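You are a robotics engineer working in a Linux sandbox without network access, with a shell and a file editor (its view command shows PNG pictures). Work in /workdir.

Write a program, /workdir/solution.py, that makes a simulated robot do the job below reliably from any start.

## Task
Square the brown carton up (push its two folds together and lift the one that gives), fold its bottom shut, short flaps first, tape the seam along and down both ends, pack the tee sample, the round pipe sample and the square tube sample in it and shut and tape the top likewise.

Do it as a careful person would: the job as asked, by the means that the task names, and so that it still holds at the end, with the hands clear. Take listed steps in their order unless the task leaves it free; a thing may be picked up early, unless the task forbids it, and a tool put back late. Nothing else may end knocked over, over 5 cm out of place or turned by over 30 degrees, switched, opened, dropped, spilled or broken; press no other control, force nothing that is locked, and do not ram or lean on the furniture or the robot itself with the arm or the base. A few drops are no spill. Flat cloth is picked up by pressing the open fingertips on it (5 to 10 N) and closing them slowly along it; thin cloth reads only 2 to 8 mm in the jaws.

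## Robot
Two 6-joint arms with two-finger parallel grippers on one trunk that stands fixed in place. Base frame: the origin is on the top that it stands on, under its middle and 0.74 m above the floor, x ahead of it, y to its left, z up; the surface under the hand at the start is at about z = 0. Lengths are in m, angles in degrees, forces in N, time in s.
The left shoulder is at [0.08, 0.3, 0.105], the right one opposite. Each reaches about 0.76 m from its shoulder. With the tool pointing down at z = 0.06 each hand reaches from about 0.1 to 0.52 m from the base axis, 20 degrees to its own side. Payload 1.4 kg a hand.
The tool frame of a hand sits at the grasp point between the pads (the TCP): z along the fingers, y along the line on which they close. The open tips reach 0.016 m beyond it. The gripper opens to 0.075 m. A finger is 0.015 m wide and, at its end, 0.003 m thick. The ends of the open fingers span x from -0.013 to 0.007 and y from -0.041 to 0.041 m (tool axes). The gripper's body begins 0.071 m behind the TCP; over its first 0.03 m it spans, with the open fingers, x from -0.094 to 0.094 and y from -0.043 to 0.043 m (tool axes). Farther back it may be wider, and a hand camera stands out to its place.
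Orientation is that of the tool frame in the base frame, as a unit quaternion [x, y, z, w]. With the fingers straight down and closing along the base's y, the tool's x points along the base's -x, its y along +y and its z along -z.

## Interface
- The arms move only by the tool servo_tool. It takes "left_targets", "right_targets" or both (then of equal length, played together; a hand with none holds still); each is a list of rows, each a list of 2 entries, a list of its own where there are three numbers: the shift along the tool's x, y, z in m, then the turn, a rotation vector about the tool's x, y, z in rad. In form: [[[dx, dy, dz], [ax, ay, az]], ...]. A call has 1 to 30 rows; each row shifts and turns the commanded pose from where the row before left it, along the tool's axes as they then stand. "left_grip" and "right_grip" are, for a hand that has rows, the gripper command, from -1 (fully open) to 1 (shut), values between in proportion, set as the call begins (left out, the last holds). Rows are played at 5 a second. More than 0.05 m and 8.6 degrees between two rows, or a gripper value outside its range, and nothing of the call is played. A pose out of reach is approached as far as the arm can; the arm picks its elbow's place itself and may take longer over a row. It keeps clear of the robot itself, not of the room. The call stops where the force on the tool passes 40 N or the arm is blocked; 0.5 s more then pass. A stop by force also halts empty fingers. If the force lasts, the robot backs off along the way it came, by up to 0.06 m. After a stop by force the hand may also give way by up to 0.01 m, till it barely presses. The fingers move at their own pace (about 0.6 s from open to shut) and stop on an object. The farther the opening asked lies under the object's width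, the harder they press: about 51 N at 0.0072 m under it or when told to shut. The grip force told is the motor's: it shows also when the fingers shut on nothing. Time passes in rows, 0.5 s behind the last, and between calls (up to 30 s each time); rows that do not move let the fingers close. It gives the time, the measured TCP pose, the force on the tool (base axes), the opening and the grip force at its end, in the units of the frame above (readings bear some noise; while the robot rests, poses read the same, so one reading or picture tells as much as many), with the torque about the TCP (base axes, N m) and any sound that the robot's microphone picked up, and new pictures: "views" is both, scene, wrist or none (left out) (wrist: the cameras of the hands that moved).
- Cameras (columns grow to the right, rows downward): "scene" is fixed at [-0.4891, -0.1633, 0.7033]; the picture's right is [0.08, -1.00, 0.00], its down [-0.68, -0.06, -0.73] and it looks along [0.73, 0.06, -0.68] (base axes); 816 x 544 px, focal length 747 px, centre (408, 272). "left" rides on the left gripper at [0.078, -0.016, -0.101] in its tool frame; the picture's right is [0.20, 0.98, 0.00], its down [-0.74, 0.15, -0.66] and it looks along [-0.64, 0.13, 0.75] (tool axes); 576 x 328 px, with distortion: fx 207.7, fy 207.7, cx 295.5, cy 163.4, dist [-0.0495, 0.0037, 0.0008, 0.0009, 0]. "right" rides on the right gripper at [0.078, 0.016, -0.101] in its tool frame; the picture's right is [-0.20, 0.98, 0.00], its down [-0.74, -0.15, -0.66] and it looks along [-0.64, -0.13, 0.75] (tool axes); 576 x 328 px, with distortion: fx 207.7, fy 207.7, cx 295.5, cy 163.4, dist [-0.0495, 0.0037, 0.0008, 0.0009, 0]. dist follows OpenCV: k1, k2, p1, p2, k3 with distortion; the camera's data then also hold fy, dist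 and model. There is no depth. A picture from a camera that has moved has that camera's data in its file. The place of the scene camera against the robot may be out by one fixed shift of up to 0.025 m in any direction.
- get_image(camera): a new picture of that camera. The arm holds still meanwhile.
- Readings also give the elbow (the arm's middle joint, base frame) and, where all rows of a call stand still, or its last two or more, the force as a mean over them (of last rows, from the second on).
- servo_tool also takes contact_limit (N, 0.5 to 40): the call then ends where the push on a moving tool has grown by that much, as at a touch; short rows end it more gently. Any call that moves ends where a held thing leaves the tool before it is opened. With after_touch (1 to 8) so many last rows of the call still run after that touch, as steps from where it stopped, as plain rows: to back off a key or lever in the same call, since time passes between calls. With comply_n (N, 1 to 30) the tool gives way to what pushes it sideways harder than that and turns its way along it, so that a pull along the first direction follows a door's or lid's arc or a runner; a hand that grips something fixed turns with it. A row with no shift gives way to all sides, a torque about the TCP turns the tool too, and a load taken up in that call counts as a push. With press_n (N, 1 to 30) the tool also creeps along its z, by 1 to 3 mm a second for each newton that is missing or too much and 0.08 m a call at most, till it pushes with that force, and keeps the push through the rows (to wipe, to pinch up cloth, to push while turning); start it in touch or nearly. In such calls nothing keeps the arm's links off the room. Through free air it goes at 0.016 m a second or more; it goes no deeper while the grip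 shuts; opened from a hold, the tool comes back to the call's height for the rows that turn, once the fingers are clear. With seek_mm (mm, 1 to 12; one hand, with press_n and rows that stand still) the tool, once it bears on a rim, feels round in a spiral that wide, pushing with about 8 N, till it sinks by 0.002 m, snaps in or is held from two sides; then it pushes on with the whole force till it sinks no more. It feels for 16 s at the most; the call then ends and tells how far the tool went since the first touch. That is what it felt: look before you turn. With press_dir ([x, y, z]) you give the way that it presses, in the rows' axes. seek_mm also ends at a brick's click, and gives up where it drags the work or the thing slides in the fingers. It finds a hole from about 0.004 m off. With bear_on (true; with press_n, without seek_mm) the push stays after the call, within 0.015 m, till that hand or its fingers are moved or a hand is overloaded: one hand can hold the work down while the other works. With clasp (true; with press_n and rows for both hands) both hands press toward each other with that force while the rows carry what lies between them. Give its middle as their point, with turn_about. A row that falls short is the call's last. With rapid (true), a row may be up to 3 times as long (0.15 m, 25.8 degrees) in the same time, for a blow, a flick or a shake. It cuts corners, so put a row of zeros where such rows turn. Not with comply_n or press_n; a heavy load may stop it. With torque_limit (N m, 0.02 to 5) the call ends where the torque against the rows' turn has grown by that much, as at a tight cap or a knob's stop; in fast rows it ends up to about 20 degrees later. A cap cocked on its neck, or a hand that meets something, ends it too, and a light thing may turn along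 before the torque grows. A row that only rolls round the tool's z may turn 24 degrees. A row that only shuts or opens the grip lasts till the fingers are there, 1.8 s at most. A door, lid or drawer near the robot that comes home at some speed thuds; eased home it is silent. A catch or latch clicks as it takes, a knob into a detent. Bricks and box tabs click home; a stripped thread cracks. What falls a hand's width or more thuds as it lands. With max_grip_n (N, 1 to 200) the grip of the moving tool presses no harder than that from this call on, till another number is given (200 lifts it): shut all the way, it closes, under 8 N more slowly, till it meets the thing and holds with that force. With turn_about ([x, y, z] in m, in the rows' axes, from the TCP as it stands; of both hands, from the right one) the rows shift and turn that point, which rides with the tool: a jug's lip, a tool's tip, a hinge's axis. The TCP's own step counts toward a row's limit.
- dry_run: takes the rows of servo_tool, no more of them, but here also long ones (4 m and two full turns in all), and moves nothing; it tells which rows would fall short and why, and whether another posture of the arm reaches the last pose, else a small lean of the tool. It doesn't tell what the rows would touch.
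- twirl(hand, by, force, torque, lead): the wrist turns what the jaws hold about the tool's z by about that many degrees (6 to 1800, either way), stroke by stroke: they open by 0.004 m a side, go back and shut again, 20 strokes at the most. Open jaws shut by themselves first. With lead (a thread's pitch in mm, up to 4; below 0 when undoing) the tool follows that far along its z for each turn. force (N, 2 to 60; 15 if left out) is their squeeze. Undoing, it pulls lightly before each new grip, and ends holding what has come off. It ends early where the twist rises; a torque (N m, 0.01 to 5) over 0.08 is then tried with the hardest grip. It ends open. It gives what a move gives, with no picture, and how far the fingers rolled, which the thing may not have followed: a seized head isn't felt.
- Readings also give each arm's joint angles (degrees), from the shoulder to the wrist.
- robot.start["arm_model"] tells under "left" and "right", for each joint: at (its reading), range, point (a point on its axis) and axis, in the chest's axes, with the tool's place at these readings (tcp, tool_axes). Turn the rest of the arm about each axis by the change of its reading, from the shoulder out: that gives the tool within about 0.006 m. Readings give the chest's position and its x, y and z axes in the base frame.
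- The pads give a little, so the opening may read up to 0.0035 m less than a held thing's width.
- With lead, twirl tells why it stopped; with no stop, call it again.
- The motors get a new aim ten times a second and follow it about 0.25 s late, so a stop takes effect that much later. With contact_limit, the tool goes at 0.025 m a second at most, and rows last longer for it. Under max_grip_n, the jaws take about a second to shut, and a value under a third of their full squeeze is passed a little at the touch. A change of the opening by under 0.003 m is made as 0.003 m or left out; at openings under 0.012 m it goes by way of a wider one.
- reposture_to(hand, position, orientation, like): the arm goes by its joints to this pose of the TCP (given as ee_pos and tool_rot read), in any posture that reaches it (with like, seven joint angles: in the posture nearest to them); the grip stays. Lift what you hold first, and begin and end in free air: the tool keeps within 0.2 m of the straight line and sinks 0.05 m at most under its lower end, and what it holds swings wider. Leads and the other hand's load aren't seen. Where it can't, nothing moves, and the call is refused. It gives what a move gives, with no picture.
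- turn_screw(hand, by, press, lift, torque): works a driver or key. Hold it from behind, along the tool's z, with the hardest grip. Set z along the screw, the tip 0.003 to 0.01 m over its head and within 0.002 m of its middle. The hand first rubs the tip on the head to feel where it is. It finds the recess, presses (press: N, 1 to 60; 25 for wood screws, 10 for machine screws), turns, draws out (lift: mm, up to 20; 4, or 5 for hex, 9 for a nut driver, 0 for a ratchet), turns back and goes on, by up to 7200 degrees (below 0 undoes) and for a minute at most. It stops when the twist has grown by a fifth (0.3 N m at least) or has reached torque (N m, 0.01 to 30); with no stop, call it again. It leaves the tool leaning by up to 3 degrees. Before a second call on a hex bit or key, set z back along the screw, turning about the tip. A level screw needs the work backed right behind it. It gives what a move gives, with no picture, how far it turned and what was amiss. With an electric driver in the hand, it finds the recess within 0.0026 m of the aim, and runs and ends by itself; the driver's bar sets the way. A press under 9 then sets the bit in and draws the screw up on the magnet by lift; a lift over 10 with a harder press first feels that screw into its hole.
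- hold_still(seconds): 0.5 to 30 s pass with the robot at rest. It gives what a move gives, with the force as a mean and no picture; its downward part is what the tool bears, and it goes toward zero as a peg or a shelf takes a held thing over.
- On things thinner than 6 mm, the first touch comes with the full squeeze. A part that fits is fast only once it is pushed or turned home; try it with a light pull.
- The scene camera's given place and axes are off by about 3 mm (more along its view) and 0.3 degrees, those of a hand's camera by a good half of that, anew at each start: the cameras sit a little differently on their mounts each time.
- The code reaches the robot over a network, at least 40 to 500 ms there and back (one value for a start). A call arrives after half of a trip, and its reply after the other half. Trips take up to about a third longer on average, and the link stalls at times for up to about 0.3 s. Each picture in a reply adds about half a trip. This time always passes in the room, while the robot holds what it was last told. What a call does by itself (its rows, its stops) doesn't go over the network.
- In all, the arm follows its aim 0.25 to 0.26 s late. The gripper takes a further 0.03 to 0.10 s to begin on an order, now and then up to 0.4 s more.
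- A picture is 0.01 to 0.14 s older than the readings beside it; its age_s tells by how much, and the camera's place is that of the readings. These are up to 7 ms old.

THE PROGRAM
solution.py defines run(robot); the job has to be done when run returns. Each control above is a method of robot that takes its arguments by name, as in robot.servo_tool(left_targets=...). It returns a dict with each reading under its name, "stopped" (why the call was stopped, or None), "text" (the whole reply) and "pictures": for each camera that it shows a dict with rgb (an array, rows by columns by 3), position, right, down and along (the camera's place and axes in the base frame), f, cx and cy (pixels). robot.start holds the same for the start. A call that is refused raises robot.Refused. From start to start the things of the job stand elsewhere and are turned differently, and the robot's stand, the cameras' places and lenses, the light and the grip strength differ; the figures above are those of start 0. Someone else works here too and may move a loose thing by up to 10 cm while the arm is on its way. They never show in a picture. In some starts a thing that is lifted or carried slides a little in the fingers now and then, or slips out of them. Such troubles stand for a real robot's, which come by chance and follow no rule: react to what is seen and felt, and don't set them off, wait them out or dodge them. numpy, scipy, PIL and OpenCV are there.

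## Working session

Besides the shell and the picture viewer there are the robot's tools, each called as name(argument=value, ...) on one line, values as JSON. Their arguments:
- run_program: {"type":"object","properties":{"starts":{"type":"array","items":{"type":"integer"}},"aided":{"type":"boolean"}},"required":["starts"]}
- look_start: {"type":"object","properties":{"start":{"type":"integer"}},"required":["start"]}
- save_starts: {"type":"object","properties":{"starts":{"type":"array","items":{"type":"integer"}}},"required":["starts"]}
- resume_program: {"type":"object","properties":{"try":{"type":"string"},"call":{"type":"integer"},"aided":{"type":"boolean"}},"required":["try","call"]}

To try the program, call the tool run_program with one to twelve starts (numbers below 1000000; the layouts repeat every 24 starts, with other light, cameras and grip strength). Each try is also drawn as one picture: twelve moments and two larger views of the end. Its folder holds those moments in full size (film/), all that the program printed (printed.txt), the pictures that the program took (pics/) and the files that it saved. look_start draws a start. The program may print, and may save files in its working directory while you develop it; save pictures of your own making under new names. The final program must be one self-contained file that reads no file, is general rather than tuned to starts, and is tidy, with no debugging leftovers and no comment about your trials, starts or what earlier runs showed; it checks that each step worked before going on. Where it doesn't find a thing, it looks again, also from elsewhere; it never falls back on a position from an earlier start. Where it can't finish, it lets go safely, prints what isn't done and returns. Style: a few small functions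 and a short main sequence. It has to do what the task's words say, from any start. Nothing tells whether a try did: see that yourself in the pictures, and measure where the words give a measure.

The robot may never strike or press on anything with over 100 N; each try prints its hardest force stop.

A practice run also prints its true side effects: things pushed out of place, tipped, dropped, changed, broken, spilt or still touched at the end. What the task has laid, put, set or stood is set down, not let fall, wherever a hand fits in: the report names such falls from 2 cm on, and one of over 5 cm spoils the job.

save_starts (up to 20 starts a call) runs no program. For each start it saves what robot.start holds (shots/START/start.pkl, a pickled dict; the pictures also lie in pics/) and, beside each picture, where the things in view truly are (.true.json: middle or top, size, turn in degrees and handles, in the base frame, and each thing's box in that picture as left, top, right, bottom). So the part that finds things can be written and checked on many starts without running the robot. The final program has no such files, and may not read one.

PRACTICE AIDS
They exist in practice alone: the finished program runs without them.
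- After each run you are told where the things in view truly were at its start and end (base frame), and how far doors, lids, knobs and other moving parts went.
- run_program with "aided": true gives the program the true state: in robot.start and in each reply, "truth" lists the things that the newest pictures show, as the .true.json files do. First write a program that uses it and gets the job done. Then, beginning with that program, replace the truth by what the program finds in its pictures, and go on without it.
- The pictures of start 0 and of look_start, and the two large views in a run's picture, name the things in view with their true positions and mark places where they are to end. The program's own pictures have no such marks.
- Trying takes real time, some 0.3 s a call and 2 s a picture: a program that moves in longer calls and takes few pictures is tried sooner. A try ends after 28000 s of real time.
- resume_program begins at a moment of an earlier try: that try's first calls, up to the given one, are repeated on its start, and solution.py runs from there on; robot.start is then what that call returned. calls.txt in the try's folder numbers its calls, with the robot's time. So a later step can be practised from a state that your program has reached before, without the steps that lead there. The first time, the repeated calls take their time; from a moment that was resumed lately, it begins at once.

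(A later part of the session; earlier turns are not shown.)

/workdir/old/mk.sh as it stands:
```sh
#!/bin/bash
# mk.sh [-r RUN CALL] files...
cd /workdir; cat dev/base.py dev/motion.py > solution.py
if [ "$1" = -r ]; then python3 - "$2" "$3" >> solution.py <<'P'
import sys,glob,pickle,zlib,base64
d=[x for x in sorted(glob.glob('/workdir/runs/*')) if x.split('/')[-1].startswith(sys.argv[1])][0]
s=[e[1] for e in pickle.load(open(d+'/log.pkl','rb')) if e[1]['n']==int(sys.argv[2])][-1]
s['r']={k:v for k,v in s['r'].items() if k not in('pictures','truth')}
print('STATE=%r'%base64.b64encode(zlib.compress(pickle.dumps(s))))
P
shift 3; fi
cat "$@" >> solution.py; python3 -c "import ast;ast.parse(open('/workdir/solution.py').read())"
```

```bash
cd /workdir && cat src/c_see.py src/d_things.py; cat mk.sh; cat dev/harness.py
```

```text
# ---------------------------------------------------------------- seeing

BENCH, CARD, ORANGE, RED, GREEN, PLAIN = range(6)


def white_balance(picture):
    """Gains that give the bench its usual blue, and how much of the bench the picture shows."""
    r, g, b = np.log(cv2.GaussianBlur(np.float32(picture['rgb']), (0, 0), 1.5) + 6).reshape(-1, 3).T
    bench = (r - b < min(np.percentile(r - b, 6) + .15, -.1)) & (r - b > -.75)
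    if bench.mean() < .02:
        return 0, np.ones(3)
    return bench.mean(), np.exp(V(-.2 - np.median((r - g)[bench]), 0, .17 - np.median((b - g)[bench])))


class View:
    """A picture, sorted into colours, with what of the robot stands in it."""

    def __init__(self, name, picture, tint, joints, gaps, balls):
        self.name, self.lens, self.joints = name, picture, joints
        axes = np.stack([picture[k] for k in ('right', 'down', 'along')], 1)
        self.read = self.pose = T(picture['position'], Rotation.from_matrix(axes).as_matrix())
        self.rgb = np.float32(picture['rgb'] * tint)
        r, g, b = np.log(cv2.GaussianBlur(self.rgb, (0, 0), .8) + 6).transpose(2, 0, 1)
        self.colour = np.select([np.minimum(g - r, g - b) > .25, r - b < -.19, r - g > .7, r - b > .9, r - b > .27],
                                [GREEN, BENCH, RED, ORANGE, CARD], PLAIN).astype(np.uint8)
        self.robot = np.full(r.shape, 9, np.float32)
        eye, A = self.pose[:3, 3], rad(np.arange(0, 360, 30))
        for *centre, radius in sorted(balls.tolist(), key=lambda ball: -norm(ball[:3] - eye)):
            if xf(inv(self.pose), centre)[2] > radius:
                ring = xf(T(centre, frame(centre - eye, axes[:, 0])), np.c_[np.cos(A), np.sin(A), 0 * A] * radius)
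                cv2.fillConvexPoly(self.robot, np.int32(self.pixels(ring)), norm(centre - eye) - radius / 2)
        for part in hand_hulls(gaps[name]) if name in gaps else ():
            corners = cv2.convexHull(np.int32(self.pixels(xf(fk(name, joints[name]), part))))
            cv2.polylines(cv2.fillConvexPoly(self.robot, corners, 0), [corners], True, 0, 9)

    def pixels(self, P, pose=None):
        P, lens = xf(inv(self.pose if pose is None else pose), P), self.lens
        x, y = np.moveaxis(np.clip(P[..., :2] / np.maximum(P[..., 2:], 1e-4), -2.2, 2.2), -1, 0)
        k1, k2, p1, p2, k3 = lens.get('dist', np.zeros(5))
        s = x * x + y * y
        k = 1 + s * (k1 + s * (k2 + s * k3))
        x, y = x * k + 2 * p1 * x * y + p2 * (s + 2 * x * x), y * k + p1 * (s + 2 * y * y) + 2 * p2 * x * y
        return np.stack([lens['f'] * x + lens['cx'] - .5, lens.get('fy', lens['f']) * y + lens['cy'] - .5], -1)

    def at(self, image, uv, beyond=0):
        u, v = np.moveaxis(np.int32(np.round(uv)), -1, 0)
        within = (u >= 0) & (u < image.shape[1]) & (v >= 0) & (v < image.shape[0])
        return np.where(within, image[v * within, u * within], beyond)

    def hidden(self, P):
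        """Which points lie outside the picture or behind the robot."""
        return self.at(self.robot, self.pixels(P)) < norm(P - self.pose[:3, 3], axis=-1)


def hand_hulls(gap):
    g = gap / 2
    finger = V((.007, g, .016), (-.003, g + .003, .016), (.007, g + .008, -.008), (.007, g, -.07),
               (.007, g + .028, -.05), (-.06, g + .028, -.055), (-.06, g, -.055), (-.06, g + .028, -.08))
    body = V(*[(x, y, z) for x in (-.09, -.005) for y in (-.044, .044) for z in (-.068, -.11)])
    return finger, finger * (1, -1, 1), body


class Shape:
    """A prism of one colour, with points along its edges."""

    def __init__(self, outline, z0, z1, colour, step):
        A, self.colour = np.array(outline, float), colour
        B = np.roll(A, -1, 0)
        out = (B - A)[:, ::-1] * (1, -1) / norm(B - A, axis=1)[:, None]
        self.normals = np.vstack([np.c_[out, np.zeros(len(A))], Z, -Z])
        self.offsets = np.r_[(out * A).sum(1), z1, -z0]
        edges = [(V(*a, z), V(*b, z)) for a, b in zip(A, B) for z in (z0, z1)] + [(V(*a, z0), V(*a, z1)) for a in A]
        marks = [(a + (b - a) * (i + .5) / n, unit(b - a))
                 for a, b in edges for n in [round(norm(b - a) / step + .1)] for i in range(n)]
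        self.points, self.ways = np.swapaxes(marks, 0, 1)

    def depth(self, M, eye, rays):
        """After what part of their length the rays enter the shape at the pose M."""
        room = self.offsets - self.normals @ xf(inv(M), eye)
        slope = rays @ M[:3, :3] @ self.normals.T + 1e-12
        enter = np.where(slope < 0, room / slope, 0).max(-1)
        return np.where(enter < np.where(slope > 0, room / slope, np.inf).min(-1), enter, np.inf)


def block(lo, hi, colour, step=.012):
    return Shape([lo[:2], (hi[0], lo[1]), hi[:2], (lo[0], hi[1])], lo[2], hi[2], colour, step)


def drum(x, y, radius, z0, z1, colour, sides=24):
    A = rad(np.arange(sides) * 360 / sides)
    return Shape(np.c_[x + radius * np.cos(A), y + radius * np.sin(A)], z0, z1, colour, 7 * radius / sides)


def marks(shapes, poses):
    return np.concatenate([xf(M, s.points) for s, M in zip(shapes, np.moveaxis(poses, -3, 0))], -2)


def cast(shapes, poses, eye, P):
    """Colour of the first shape on the way from the eye through each point (-1: none), and how far off it is."""
    depth = np.array([s.depth(M, eye, P - eye) for s, M in zip(shapes, poses)])
    first = depth.min(0)
    return np.where(first < np.inf, V(*[s.colour for s in shapes])[depth.argmin(0)], -1), first


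def outline(view, shapes, poses):
    """The marks that lie on a visible border of colours: numbers, inner colours and outward ways in the picture."""
    P, eye = marks(shapes, poses), view.pose[:3, 3]
    ways = np.concatenate([s.ways @ M[:3, :3].T for s, M in zip(shapes, poses)])
    mine = np.concatenate([[s.colour] * len(s.points) for s in shapes])
    side = np.cross(P - eye, ways)
    side *= (norm(P - eye, axis=1) / view.lens['f'] / (norm(side, axis=1) + 1e-9))[:, None]
    colour, depth = cast(shapes, poses, eye, P + V(-3, -.2, .2, 3)[:, None, None] * side)
    same, here = colour == mine, abs(depth - 1) < .008 / norm(P - eye, axis=1)
    sign = (same[0] & same[1] & here[1] & ~same[2] & ~same[3]) * 1 - (same[3] & same[2] & here[2] & ~same[1] & ~same[0])
    keep = np.flatnonzero(sign)
    keep = keep[~view.hidden(P[keep])]
    uv = view.pixels(P[keep])
    along = view.pixels(P[keep] + ways[keep] * 1e-3) - uv
    out = along[:, ::-1] * (1, -1) / (norm(along, axis=1)[:, None] + 1e-9)
    out *= np.sign(((view.pixels(P[keep] + side[keep] * sign[keep, None]) - uv) * out).sum(1))[:, None]
    return keep, mine[keep], uv, out


def borders(view, uv, out, mine, reach):
    """How far along the outward ways the colours end, and where they clearly do."""
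    t = np.arange(-reach - 5, reach + 6)
    spots = uv[:, None] + t[:, None] * out[:, None]
    inside = (view.at(view.colour, spots, 99) == mine[:, None]) * 1.
    inside[view.at(view.robot, spots) == 0] = .5
    step = sum(np.roll(inside, k, 1) - np.roll(inside, -k, 1) for k in (1, 2, 3, 4))[:, 5:-5]
    i = (step - abs(t[5:-5]) / reach).argmax(1)
    spots = np.float32(uv[:, None] + (t[5 + i, None] + np.arange(-3, 4))[..., None] * out[:, None])
    rgb = cv2.remap(view.rgb, spots, None, cv2.INTER_LINEAR)
    rgb = rgb - .7 * rgb.mean(-1, keepdims=True)
    drop = (rgb[:, 0] - rgb[:, -1])[:, None]
    share = np.clip(((rgb - rgb[:, -1:]) * drop).sum(-1) / ((drop * drop).sum(-1) + 1), 0, 1)
    return t[5 + i] + share.sum(1) - 3.2, step.max(1) >= 3


def refine(views, shapes, place, x, spread, slack=.02):
    """Fits the numbers x, known to within their spread (a covariance), to the outlines in the views.

    place(x) gives the poses of the shapes and of the cameras. Gives x, its spread and the share of outline met."""
    prior, start, x = inv(spread), x, x.copy()
    for stage in (1, .6, .35, .2, .1, .05):
        poses, cameras = place(x)
        found = []
        for view, view.pose in zip(views, cameras):
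            keep, mine, uv, out = outline(view, shapes, poses)
            if len(keep):
                reach = int(4 + stage * slack * view.lens['f'] / norm(poses[0][:3, 3] - view.pose[:3, 3]))
                off, clear = borders(view, uv, out, mine, reach)
                found.append((view, keep, out, (uv * out).sum(1) + off, clear, reach))
        if not found:
            return start, spread, 0

        def misses(x):
            poses, cameras = place(x)
            P = marks(shapes, poses)
            return np.concatenate([(view.pixels(P[keep], cameras[views.index(view)]) * out).sum(1) - seen
                                   for view, keep, out, seen, _, _ in found])

        clear = np.concatenate([f[4] for f in found])
        width = np.concatenate([np.full(len(f[1]), f[5] / 4) for f in found])
        miss, steps = misses(x), np.sqrt(np.diag(spread)) * 1e-3
        J = np.array([(misses(x + d) - miss) / d.max() for d in np.diag(steps)]).T
        change = np.zeros(len(x))
        for _ in range(6):
            weight = clear / (1 + ((miss + J @ change) / width) ** 2) ** 2 / 4
            known = J.T @ (J * weight[:, None]) + prior
            change = -np.linalg.solve(known, J.T @ (weight * miss) + prior @ (x - start))
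        x += change
    return x, inv(known), (clear & (abs(miss + J @ change) < 2)).sum() / (len(miss) + 10)


def suit(views, probes, poses):
    """How well the colours in the views suit a thing at each of the poses. A probe is points and a score per colour."""
    total = np.zeros(len(poses))
    for view in views:
        for points, scores in probes:
            P = xf(poses, points)
            uv = view.pixels(P)
            free = view.at(view.robot, uv) > norm(P - view.pose[:3, 3], axis=-1)
            total += (V(*scores)[view.at(view.colour, uv)] * free).mean(1)
    return total


def search(views, probes, middle, span):
    """The x, y and yaw within the span around the middle at which the probes suit best."""
    rng, step = np.random.default_rng(0), V(.025, .025, 12)
    tries = middle + rng.uniform(-1, 1, (int(np.prod(1 + 2 * span / step)), 3)) * span
    for size in (.8, .5, .3, .15):
        best = tries[np.argsort(-suit(views, probes, T(tries * (1, 1, 0), rz(tries[:, 2]))))[:40]]
        tries = np.vstack([best, np.repeat(best, 15, 0) + rng.normal(size=(15 * len(best), 3)) * step * size])
        tries = np.clip(tries, middle - span, middle + span)
    return tries[0]


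def grid(*axes):
    return np.array(np.meshgrid(*axes), float).reshape(len(axes), -1).T

# ---------------------------------------------------------------- the things

LONG, SHORT, FLAP, WALL = .11, .075, .075, .004     # half sides within the carton, a flap's length, the card
HINGE = V(.0465, .0505, .0465, .0505)               # from the middle of the walls to the hinge of each flap
CARTON = ([block((0, -w, -h), (WALL, w, h), CARD) for w, h in zip((SHORT, LONG) * 2, HINGE)]
          + [block((-WALL / 2, WALL - w, 0), (WALL / 2, w - WALL, FLAP), CARD) for w in (SHORT, LONG) * 4])
LEAFLET = [block((-.21, -.001, 0), (.21, .001, .282), PLAIN, .02)] * 2
LEAVES = T([(0, -.096, 0), (0, .096, 0)], rx(V(-20, 20)))
GUN = [drum(.038, .01, .053, .005, .053, ORANGE), drum(.038, .01, .035, .005, .055, RED),
       block((-.153, -.028, .015), (-.028, -.006, .043), RED, .008)]

# Scores for bench, card, orange, red, green and plain.
FACE = xf(LEAVES[0], grid(np.linspace(-.2, .2, 9), [0], np.linspace(.008, .27, 7)))
LEAFLET_PROBES = [(FACE, (-2, .5, .5, 0, -1, .5)),
                  (xf(LEAVES[0], grid([-.15, -.05, .05, .15], [0], [.05, .07, .16, .18])), (-1, .8, .8, 0, -1, -.4)),
                  (xf(LEAVES[0], grid(np.linspace(-.2, .2, 9), [0], [.008])), (-1, -.5, -1, -1, -1, .4)),
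                  (grid(np.linspace(-.24, .24, 11), [-.112], [0]), (.7, .3, 0, 0, 0, -.7)),
                  (grid([-.235, .235], [-.1, -.08], [0]), (.5, .2, 0, 0, 0, -.5))]
GUN_PROBES = [(grid(np.linspace(-.145, -.04, 8), [-.017], [.035]), (-.5, -.5, 0, 1, -.5, -.3)),
              (grid([.02, .056], [-.008, .028], [.055]), (-.3, -.3, 0, .6, -.3, -.2)),
              (rz(np.arange(0, 360, 45))[:, :, 0] * .045 + (.038, .01, .052), (-.4, 0, .6, 0, -.4, -.2))]


def carton_probes(poses):
    """Points within the carton's panels, which have these poses, and on the bench around them."""
    P = marks(CARTON, poses)
    lo, hi = P.min(0), P.max(0)
    rim = np.array([(x, y, 0) for x, y, _ in grid(*[np.linspace(-1, 1, 7)] * 2, [0]) if max(abs(x), abs(y)) == 1])
    inner = P[::len(P) // 60] - (lo + hi) / 2
    return [((lo + hi) / 2 + inner * .9, (-1.5, 1, 1, 0, -.5, -.5)),
            (rim * ((hi - lo) / 2 + .012) + (lo + hi) / 2 * (1, 1, 0), (.3, -.3, 0, 0, 0, 0))]


def panels(angle, upper, lower):
    """Poses of the walls (facing +x, +y, -x, -y) and their flaps about the middle of the walls; z is the tube's axis."""
    s = rz(-angle)[:, 0] * SHORT
    walls = T([(LONG, 0, 0), -s, (-LONG, 0, 0), s], rz(V(90 - angle, 90, 270 - angle, 270)))
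    hinges = T(np.c_[[WALL / 2] * 4, [0] * 4, HINGE], np.tile(np.eye(3), (4, 1, 1)))
    flaps = [walls @ T(axes=rx(a)) @ hinges @ T(axes=ry(-V(*bent))) for a, bent in ((0, upper), (180, lower))]
    return np.concatenate([walls] + flaps)


def lying(x, y, yaw, angle):
    """Middle of the carton that lies on its front wall."""
    return flat(x, y, yaw) @ T(ry(-angle)[:, 0] * SHORT + Z * WALL, rx(-90))
#!/bin/bash
# mk.sh [-r RUN CALL] files...
cd /workdir; cat src/[a-y]_*.py dev/harness.py > solution.py
if [ "$1" = -r ]; then python3 - "$2" "$3" >> solution.py <<'P'
import sys,glob,pickle,zlib,base64
d=[x for x in sorted(glob.glob('/workdir/runs/*')) if x.split('/')[-1].startswith(sys.argv[1])][0]
S=[e[1] for e in pickle.load(open(d+'/log.pkl','rb')) if e[1]['n']==int(sys.argv[2])];s=S[-1];s.update({k:S[0][k] for k in('sent','goal','side','push','bias')})
s['r']={k:v for k,v in s['r'].items() if k not in('pictures','truth')}
print('STATE=%r'%base64.b64encode(zlib.compress(pickle.dumps(s))))
P
shift 3; fi
cat "$@" >> solution.py; python3 -c "import ast;ast.parse(open('/workdir/solution.py').read())"
# ---- development harness (not part of the final program)
import pickle,time,base64,zlib,traceback
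np.set_printoptions(precision=4,suppress=True,linewidth=200)
def I(v): return '('+','.join(str(int(round(x))) for x in v)+')'
class Dev(Bot):
    def __init__(s,robot,state=None):
        Bot.__init__(s,robot);s.n=0;s.truth={};s.log=[];s.mem={}
        if state:
            if 'cmd' in state: state.update(sent=state.pop('cmd'),solids=state.pop('world'))
            state.pop('r',0);state.pop('now',0);s.__dict__.update(state)
        s.note(s.now);s.t0=time.time()
    def note(s,r):
        s.truth_now={t['name']:t for t in r.get('truth',[]) or []};s.truth.update(s.truth_now)
    def keep(s):
        d={k:v for k,v in s.__dict__.items() if k not in('robot','log','now','truth_now','t0') and not k.startswith('_')}
        d['seen']=s.truth_now;d['r']={k:v for k,v in s.now.items() if k not in('pictures','truth','text')};s.log.append(('',pickle.loads(pickle.dumps(d))))
    def call(s,control,**a):
        if s.n: s.keep()
        r=Bot.call(s,control,**a);s.n+=1;s.note(r)
        msg=[l for l in r.get('text','').split('\n') if 'out of reach' in l or 'stopped' in l or 'sound' in l or 'heard' in l]
        if msg: print(f'   >>#{s.n}',[l[:40]+'..'+l[-110:] if len(l)>160 else l for l in msg])
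        s.keep();return r
    def play(s,paths,grips=(),**o):
        for h,p in paths.items():
            q,m=ik(h,p)
            if m.min()<0: print('! reach',h,I(q[m.argmin()]),round(m.min(),1),int(m.argmin()),len(p))
            c=s.room(h,q,skip=[k for k in s.solids if k!='leaflet']+['table','arm']).min()
            if c<0: print(f'! room #{s.n}',h,round(c,3))
        Bot.play(s,paths,grips,**o)
        if len(paths)==2:
            c=s.room(L,ik(L,s.goal[L])[0],skip=list(s.solids)+['table'])
            if c<0: print(f'! arms #{s.n}',round(c,3))
    def force(s,h): return np.array(s.now.get(h+'_mean force',s.now[h+'_wrist_force']))
    def say(s,tag,*hs):
        print(f'#{s.n} {tag} t{s.now["time"]:.0f}',*[f'|{h[0]} p{I(s.pose(h)[:3,3]*1000)} e{I((s.pose(h)-s.goal[h])[:3,3]*1000)} a{I(deg(rotvec(s.pose(h)[:3,:3]@s.goal[h][:3,:3].T)))} F{I(s.force(h))} g{s.gap(h)*1000:.0f}' for h in hs],carton_state(s))
def part(b,n): return b.truth_now.get(('brown carton '+n).strip())
def W(b):
    for k in('left','right','back'):
        t=part(b,k+' wall')
        if t: return 180-t['now'] if k=='back' else t['now']
    return 90
def cpose(b):
    """true pose of the carton: origin mid of the walls, x to the right wall, y to the top, z to the back wall"""
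    w=rad(W(b));s=V(np.cos(w),0,np.sin(w));n=V(s[2],0,-s[0])
    Q={'left wall':(V(-.11,0,0)-n*.002,n),'right wall':(V(.11,0,0)+n*.002,-n),'back wall':(s*.075+V(0,0,.002),V(0,0,-1)),'':(-s*.075-V(0,0,.002),V(0,0,1))};P={k:v[0] for k,v in Q.items()}
    for w,(p,n) in Q.items():
        w=w.split(' ')[0] or 'front'
        for e,k in(('top',1),('bottom',-1)):
            t=part(b,f'{w} {e} flap')
            if t: a=rad(t['now']);P[f'{w} {e} flap']=p+n*.0375*np.sin(a)+V(0,k*(.05+.0375*np.cos(a)),0)
    K=[k for k in P if part(b,k)]
    if len(K)<3: return None
    A=np.array([P[k] for k in K],float);B=np.array([part(b,k)['centre'] for k in K])
    r=Rotation.align_vectors(B-B.mean(0),A-A.mean(0))[0].as_matrix();return T(B.mean(0)-r@A.mean(0),r)
def carton_state(b):
    if 'MOCK' in globals(): return ''
    g=lambda n:(f"{part(b,n)['now']:.0f}" if part(b,n) else '?');o=f'W{W(b):.1f}'
    for e in('bottom','top'): o+=' '+e[0].upper()+'/'.join(g(f'{w} {e} flap') for w in('left','right','front','back'))
    M=cpose(b)
    if M is not None: o+=f" C{I(M[:3,3]*1000)}{I(Rotation.from_matrix(M[:3,:3]).as_euler('ZYX',degrees=True))}"
    return o
def thing(b,n): t=b.truth[n];return flat(*t['centre'][:2],t['yaw'])
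def tent(M): return solid(M,[[1,0,0],[-1,0,0],[0,0,1],[0,-.94,.342],[0,.94,.342]],(.21,.21,.265,.093,.093))
def see_world(b):
    if 'leaflet' in b.truth: b.solids['leaflet']=tent(thing(b,'leaflet'))
    if 'red tape gun' in b.truth and not len(b.load[R]): b.solids['gun']=box(thing(b,'red tape gun'),(-.154,-.063,0),(.154,.063,.058))
def run(robot):
    b=Dev(robot,pickle.loads(zlib.decompress(base64.b64decode(STATE))) if 'STATE' in globals() else None)
    try: see_world(b);job(b)
    except Trouble as e: print('TROUBLE',e,[f'{f.name}:{f.lineno}' for f in traceback.extract_tb(e.__traceback__)][1:-1])
    except Exception: print(traceback.format_exc())
    b.keep();pickle.dump(b.log,open('log.pkl','wb'));print('END call',b.n);print('\n'+' '*2500)
```

```bash
cd /workdir && cat dev/vis.py dev/lib.py dev/up.py dev/gun2.py dev/mock.py dev/last.py; cat /tmp/m.py
```

```text
exec(open('/workdir/dev/lib.py').read())
def rq(r,h): return ik(h,T(r[h+'_ee_pos'],Rotation.from_quat(r[h+'_tool_rot']).as_matrix()))[0]
def robot_balls(r,skip=None):
    B=[]
    for h in BASE:
        P,rr,s,e=arm_balls(h,rq(r,h),hand_balls(h,r[h+'_finger_gap']));b=np.c_[P,rr+.012]
        B+=[b[11:] if h==skip else b,[(*BASE[h][:2],z,.06) for z in(.01,.06,.11)]]
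    B+=[[(0,0,.02,.06),(0,0,.08,.05),(-.2,0,.64,.09)],[(-.195*t,0,.1+.5*t,.032) for t in np.linspace(0,1,18)]]
    return np.vstack(B)
def mkview(name,pic,r,tint=None): return View(name,pic,white_balance(pic)[1] if tint is None else tint,{h:rq(r,h) for h in BASE},{h:r[h+'_finger_gap'] for h in BASE},robot_balls(r,name))
PAL=np.uint8([(200,100,0),(60,120,170),(0,160,255),(0,0,255),(0,255,0),(220,220,220)])
def draw(v,shapes,poses,zoom=1,crop=False):
    im=np.uint8(255*(v.rgb[:,:,::-1]/255)**.8).copy();im[v.robot<9]//=2;keep,mine,uv,out=outline(v,shapes,poses)
    im=cv2.resize(im,None,fx=zoom,fy=zoom,interpolation=cv2.INTER_CUBIC)
    if len(keep):
        off,ok=borders(v,uv,out,mine,4)
        for p,o,k in zip(uv,off,ok): cv2.circle(im,tuple(np.int32(((p+.5)*zoom-.5)*8)),10,(0,255,0) if k and abs(o)<2 else (0,0,255),-1,16,3)
    if crop: c=v.pixels(marks(shapes,poses).mean(0))*zoom;im=cv2.getRectSubPix(im,crop,(int(c[0]),int(c[1])))
    return im
def flat_truth(s):
    t=truth(s);g=lambda n:V(*t['brown carton '+n]['centre'][:2])
    a,c=g('back wall'),g('left wall');u=unit(a-c);m=(a+c)/2-u*(.15-.035)/2
    return V(*m,deg(np.arctan2(u[1],u[0])))
import sys,json,os,glob,pickle,time
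for f in sorted(glob.glob('/workdir/src/[a-y]_*.py')): exec(open(f).read())
np.set_printoptions(precision=4,suppress=True,linewidth=200)
def I(v): return '('+','.join(str(int(round(x))) for x in v)+')'
def start(s): return pickle.load(open(f'/workdir/shots/{s}/start.pkl','rb'))
def things(s,c): return {t['name']:t for t in json.load(open(f'/workdir/shots/{s}/pics/000_{c}.true.json'))['things']}
def truth(s): return {**things(s,'scene'),**things(s,'left'),**things(s,'right')}
def loadpic(path):
    p={k:(np.array(v) if isinstance(v,list) else v) for k,v in json.load(open(path[:-4]+'.json')).items()}
    p['rgb']=cv2.imread(path)[:,:,::-1].copy();return p
def tile(ims,n,path='/workdir/viz/a.png',scale=1):
    h=max(i.shape[0] for i in ims);w=max(i.shape[1] for i in ims)
    ims=[cv2.copyMakeBorder(i,0,h-i.shape[0],0,w-i.shape[1],0) for i in ims]
    while len(ims)%n: ims.append(ims[0]*0)
    o=np.vstack([np.hstack(ims[i:i+n]) for i in range(0,len(ims),n)])
    if scale!=1:o=cv2.resize(o,None,fx=scale,fy=scale,interpolation=cv2.INTER_AREA if scale<1 else cv2.INTER_CUBIC)
    cv2.imwrite(path,o)
LAY=[s for s in range(24) if s!=21]
def campose(p): return T(p['position'],Rotation.from_matrix(np.stack([p['right'],p['down'],p['along']],1)).as_matrix())
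def proj(pic,K,P):
    P=xf(inv(K),P);x=P[...,0]/P[...,2];y=P[...,1]/P[...,2]
    if 'dist' in pic:
        k1,k2,p1,p2,k3=pic['dist'];r=x*x+y*y;f=1+k1*r+k2*r*r+k3*r**3
        x,y=x*f+2*p1*x*y+p2*(r+2*x*x),y*f+p1*(r+2*y*y)+2*p2*x*y
    return np.stack([pic['f']*x+pic['cx'],pic.get('fy',pic['f'])*y+pic['cy']],-1)
def stand(b,G):
    if 'MOCK' in globals(): return G
    M=cpose(b);w=rad(W(b));return flat(*M[:2,3],yaw_of(M))
def skew(b): return 0 if 'MOCK' in globals() else 1/np.tan(rad(W(b)))
def flap(S,o,a,H=.177,rho=.05,along=0):
    """point on the outer face of the flap whose wall faces o, and the way to push"""
    o=V(*o,0);e=.11 if o[0] else .077;n=o*np.cos(rad(a))+Z*np.sin(rad(a));t=Z*np.cos(rad(a))-o*np.sin(rad(a))
    return xf(S,o*e+Z*(H-.004*abs(o[0]))+t*rho+n*.004+np.cross(Z,o)*along),-S[:3,:3]@n
def pointing(head,pitch,roll): return rz(head)@ry(pitch)@rx(roll)@FLANGE
def best(b,h,p,heads,pitches,rolls,prefer=0,**kw):
    G=np.array(np.meshgrid(heads,pitches,rolls)).reshape(3,-1);M=T(p,pointing(*G))@TIP
    k=np.minimum(b.fit(h,M,**kw),.025)+prefer*G[1]/1e4;i=k.argmax();print(h,'best',I(G[:,i]),round(k[i]-prefer*G[1,i]/1e4,3),I(ik(h,M[i])[0]));return M[i,:3,:3]
SAG={L:V(0,0,.009),R:V(0,0,.002)}
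def standing(b,S,H,ups):
    b.solids={k:v for k,v in b.solids.items() if not k.startswith('c')};b.solids['carton']=box(S,(-.114,-.08,0),(.114,.08,H+.004))
    for o in ups:
        lo,hi=V(-.114,-.08,H),V(.114,.08,H+.076);k=0 if o[0] else 1
        if o[k]>0: lo[k]=hi[k]-.008
        else: hi[k]=lo[k]+.008
        b.solids[f'c{o}']=box(S,lo,hi)
def cs(b): return [k for k in b.solids if k.startswith('c')]
def choose(b,h,PN,heads,pitches,rolls,**kw):
    G=np.array(np.meshgrid(heads,pitches,rolls)).reshape(3,-1);A=pointing(*G)
    f=np.min([b.fit(h,T(p,A)@TIP,*k,**kw) for p,n,*k in PN],0);c=np.min([A[:,:,2]@n for p,n,*k in PN],0)
    i=(np.minimum(f,.02)+.02*c).argmax();print(h,'choose',I(G[:,i]),round(f[i],3),int(deg(np.arccos(c[i]))),I(ik(h,T(PN[0][0],A[i])@TIP)[0]));return A[i]
def viewpose(b,h,target,way,d=.2,gap=0):
    G=np.array(np.meshgrid(np.arange(-180,180,15),np.arange(-10,90,10),np.arange(-180,180,20))).reshape(3,-1);A=pointing(*G);k=.016 if h==R else -.016
    ray=A@unit((-.42,-k*8,.9));M=T(target-ray*d-A@V(.078,k,-.101),A);c=ray@unit(way);M=M[c>.7];c=c[c>.7]
    f=b.fit(h,M,gap=gap);i=(np.minimum(f,.03)+.03*c).argmax();print('view',round(f[i],3),round(c[i],2));return M[i]
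NAT=T((.141,-.050,.029),rz(-5))
GB=np.array([[0,0,0,.028],[-.05,.025,0,.03],[-.108,.051,0,.058],[-.18,.013,0,.02],[-.22,.013,0,.02],[-.26,.013,0,.02],[-.285,.013,0,.02]])
GRASP=T((-.205,.014,-.006),down(180));GI=inv(GRASP)
WEIGHT=(V(0,0,4.5),xf(GI,(-.12,.03,0)))
def gun_at(x,z,g): return T((x,0,z),ry(-g)@np.array([[-1,0,0],[0,0,1],[0,1,0.]]))
def gun_err(b,S):
    """true minus read place of the gun's middle, in the frame S"""
    if 'MOCK' in globals() or 'red tape gun' not in b.truth_now: return V(0,0,0)
    return S[:3,:3].T@(V(*b.truth_now['red tape gun']['centre'])-xf(b.pose(R)@GI@inv(NAT),(0,0,.029)))
def take_gun(b):
    M=thing(b,'red tape gun')@NAT@GRASP;b.mem['gunhome']=M
    b.travel(R,shift(M,0,0,.08));b.grip(R,-.6);b.settle(R);b.move(R,M,.015);b.settle(R);b.grip(R,1)
    b.solids.pop('gun');b.load[R]=np.c_[xf(GI,GB[:,:3]),GB[:,3]];b.push[R]=[WEIGHT]
    b.move(R,shift(M,0,0,.08),.015)
# kinematic stand-in: catches crashes, reach and self-collision before a real run
import sys,io,contextlib,os;sys.path.insert(0,'/workdir/dev');os.chdir('/tmp')
G={'__name__':'sol','MOCK':1};exec(open('/workdir/solution.py').read(),G);globals().update({k:v for k,v in G.items() if k!='__name__'})
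import base64,zlib,json
class Mock:
    class Refused(Exception): pass
    def __init__(s,k):
        s.start=pickle.load(open(f'/workdir/shots/{k%24}/start.pkl','rb'));s.pics=s.start['pictures'];D={}
        for c in ('scene','left','right'):
            for t in json.load(open(f'/workdir/shots/{k%24}/pics/000_{c}.true.json'))['things']: D[t['name']]=t
        s.start['truth']=list(D.values());s.cmd={h:T(s.start[h+'_ee_pos'],Rotation.from_quat(s.start[h+'_tool_rot']).as_matrix()) for h in BASE}
        if 'STATE' in G:
            st=pickle.loads(zlib.decompress(base64.b64decode(G['STATE'])));s.cmd=st.get('cmd') or st['sent'];s.start=dict(st['r'],truth=list(st['truth'].values()),pictures=s.pics)
        s.r=dict(s.start,text='',stopped=None)
    def servo_tool(s,views=None,**a):
        s.r=r=dict(s.r)
        for h in BASE:
            for d,w in a.get(h+'_targets',[]): s.cmd[h]=s.cmd[h]@T(d,rot(w))
            M=s.cmd[h];r[h+'_ee_pos']=[*M[:2,3],max(M[2,3],-.016*M[2,2])];r[h+'_tool_rot']=Rotation.from_matrix(M[:3,:3]).as_quat()
            if h+'_grip' in a: r[h+'_finger_gap']=.0375*(1-a[h+'_grip'])
        r['time']+=.5+.2*max(len(a.get(h+'_targets',[])) for h in BASE);return r
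    def get_image(s,camera): return {'pictures':s.pics,'truth':s.start['truth']}
o=io.StringIO()
with contextlib.redirect_stdout(o): G['run'](Mock(int(sys.argv[1])))
for l in o.getvalue().split('\n'):
    if l.strip() and (not l.startswith('#') or len(sys.argv)>2): print(l[:200])
import sys;sys.path.insert(0,'/workdir/dev')
from tools import *
d=sorted(glob.glob('/workdir/runs/*_start*'))[-int(os.environ.get('K',1))];print(d)
for l in open(d+'/printed.txt'):
    if l.strip(): print(l.rstrip()[:int(os.environ.get('W',260))])
cams=sys.argv[1] if len(sys.argv)>1 else 's'
n=int(sys.argv[2]) if len(sys.argv)>2 else 3;sc=float(sys.argv[3]) if len(sys.argv)>3 else .6
ims=[]
for f in sorted(glob.glob(d+'/pics/*.png')):
    b=os.path.basename(f)
    if b.split('_')[1][0] in cams and not b.startswith('000'):
        im=cv2.imread(f)
        if 's' in cams and im.shape[0]<400: im=cv2.resize(im,(816,465))
        im=(255*(im/255.)**.8).astype(np.uint8);cv2.putText(im,b[:-4],(5,25),0,.8,(0,255,255),2);ims.append(im)
if len(sys.argv)>4: ims=eval('ims['+sys.argv[4]+']')
tile(ims or [np.zeros((8,8,3),np.uint8)],n,scale=sc)
exec(open('/workdir/dev/vis.py').read())
ims=[];ALL=sorted(int(x) for x in os.listdir('/workdir/shots'));FP=lying(0,0,0,2)@panels(2,[0]*4,[0]*4);E={}
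for s in ALL:
    r=start(s);vs=[mkview(c,r['pictures'][c],r) for c in('scene','left','right')];t=truth(s);o=[s];t0=time.time()
    for n,sh,P,pr,mid,span in(('flat',CARTON,FP,carton_probes(FP),V(.2,-.1,-70),V(.3,.35,90)),('leaflet',LEAFLET,LEAVES,LEAFLET_PROBES,V(.45,-.05,-60),V(.3,.45,90)),('red tape gun',GUN,np.array([np.eye(4)]*3),GUN_PROBES,V(.35,-.4,0),V(.35,.4,180))):
        x1=search(vs,pr,mid,span);x,C,q=refine(vs[:1],sh,lambda x:(flat(*x)@P,[vs[0].read]),x1,np.diag(V(.03,.03,10)**2),.03)
        try: x0=flat_truth(s) if n=='flat' else V(*t[n]['centre'][:2],t[n]['yaw'])
        except KeyError: continue
        E.setdefault(n,[]).append(round(q,1))
        if norm((x-x0)[:2])>.033 or abs(wrap(x-x0)[2])>3: print(s,n,I((x1-x0)*(1000,1000,1)),I((x-x0)*(1000,1000,1)),f'{q:.2f}',end=' | ')
        if s in(0,9,22) and n!='flat': ims.append(draw(vs[0],sh,flat(*x)@P,1 if n[0]=='l' else 3,(500,380)))
print(time.time()-t0,[np.sort(v) for v in E.values()]);tile(ims,3)
```

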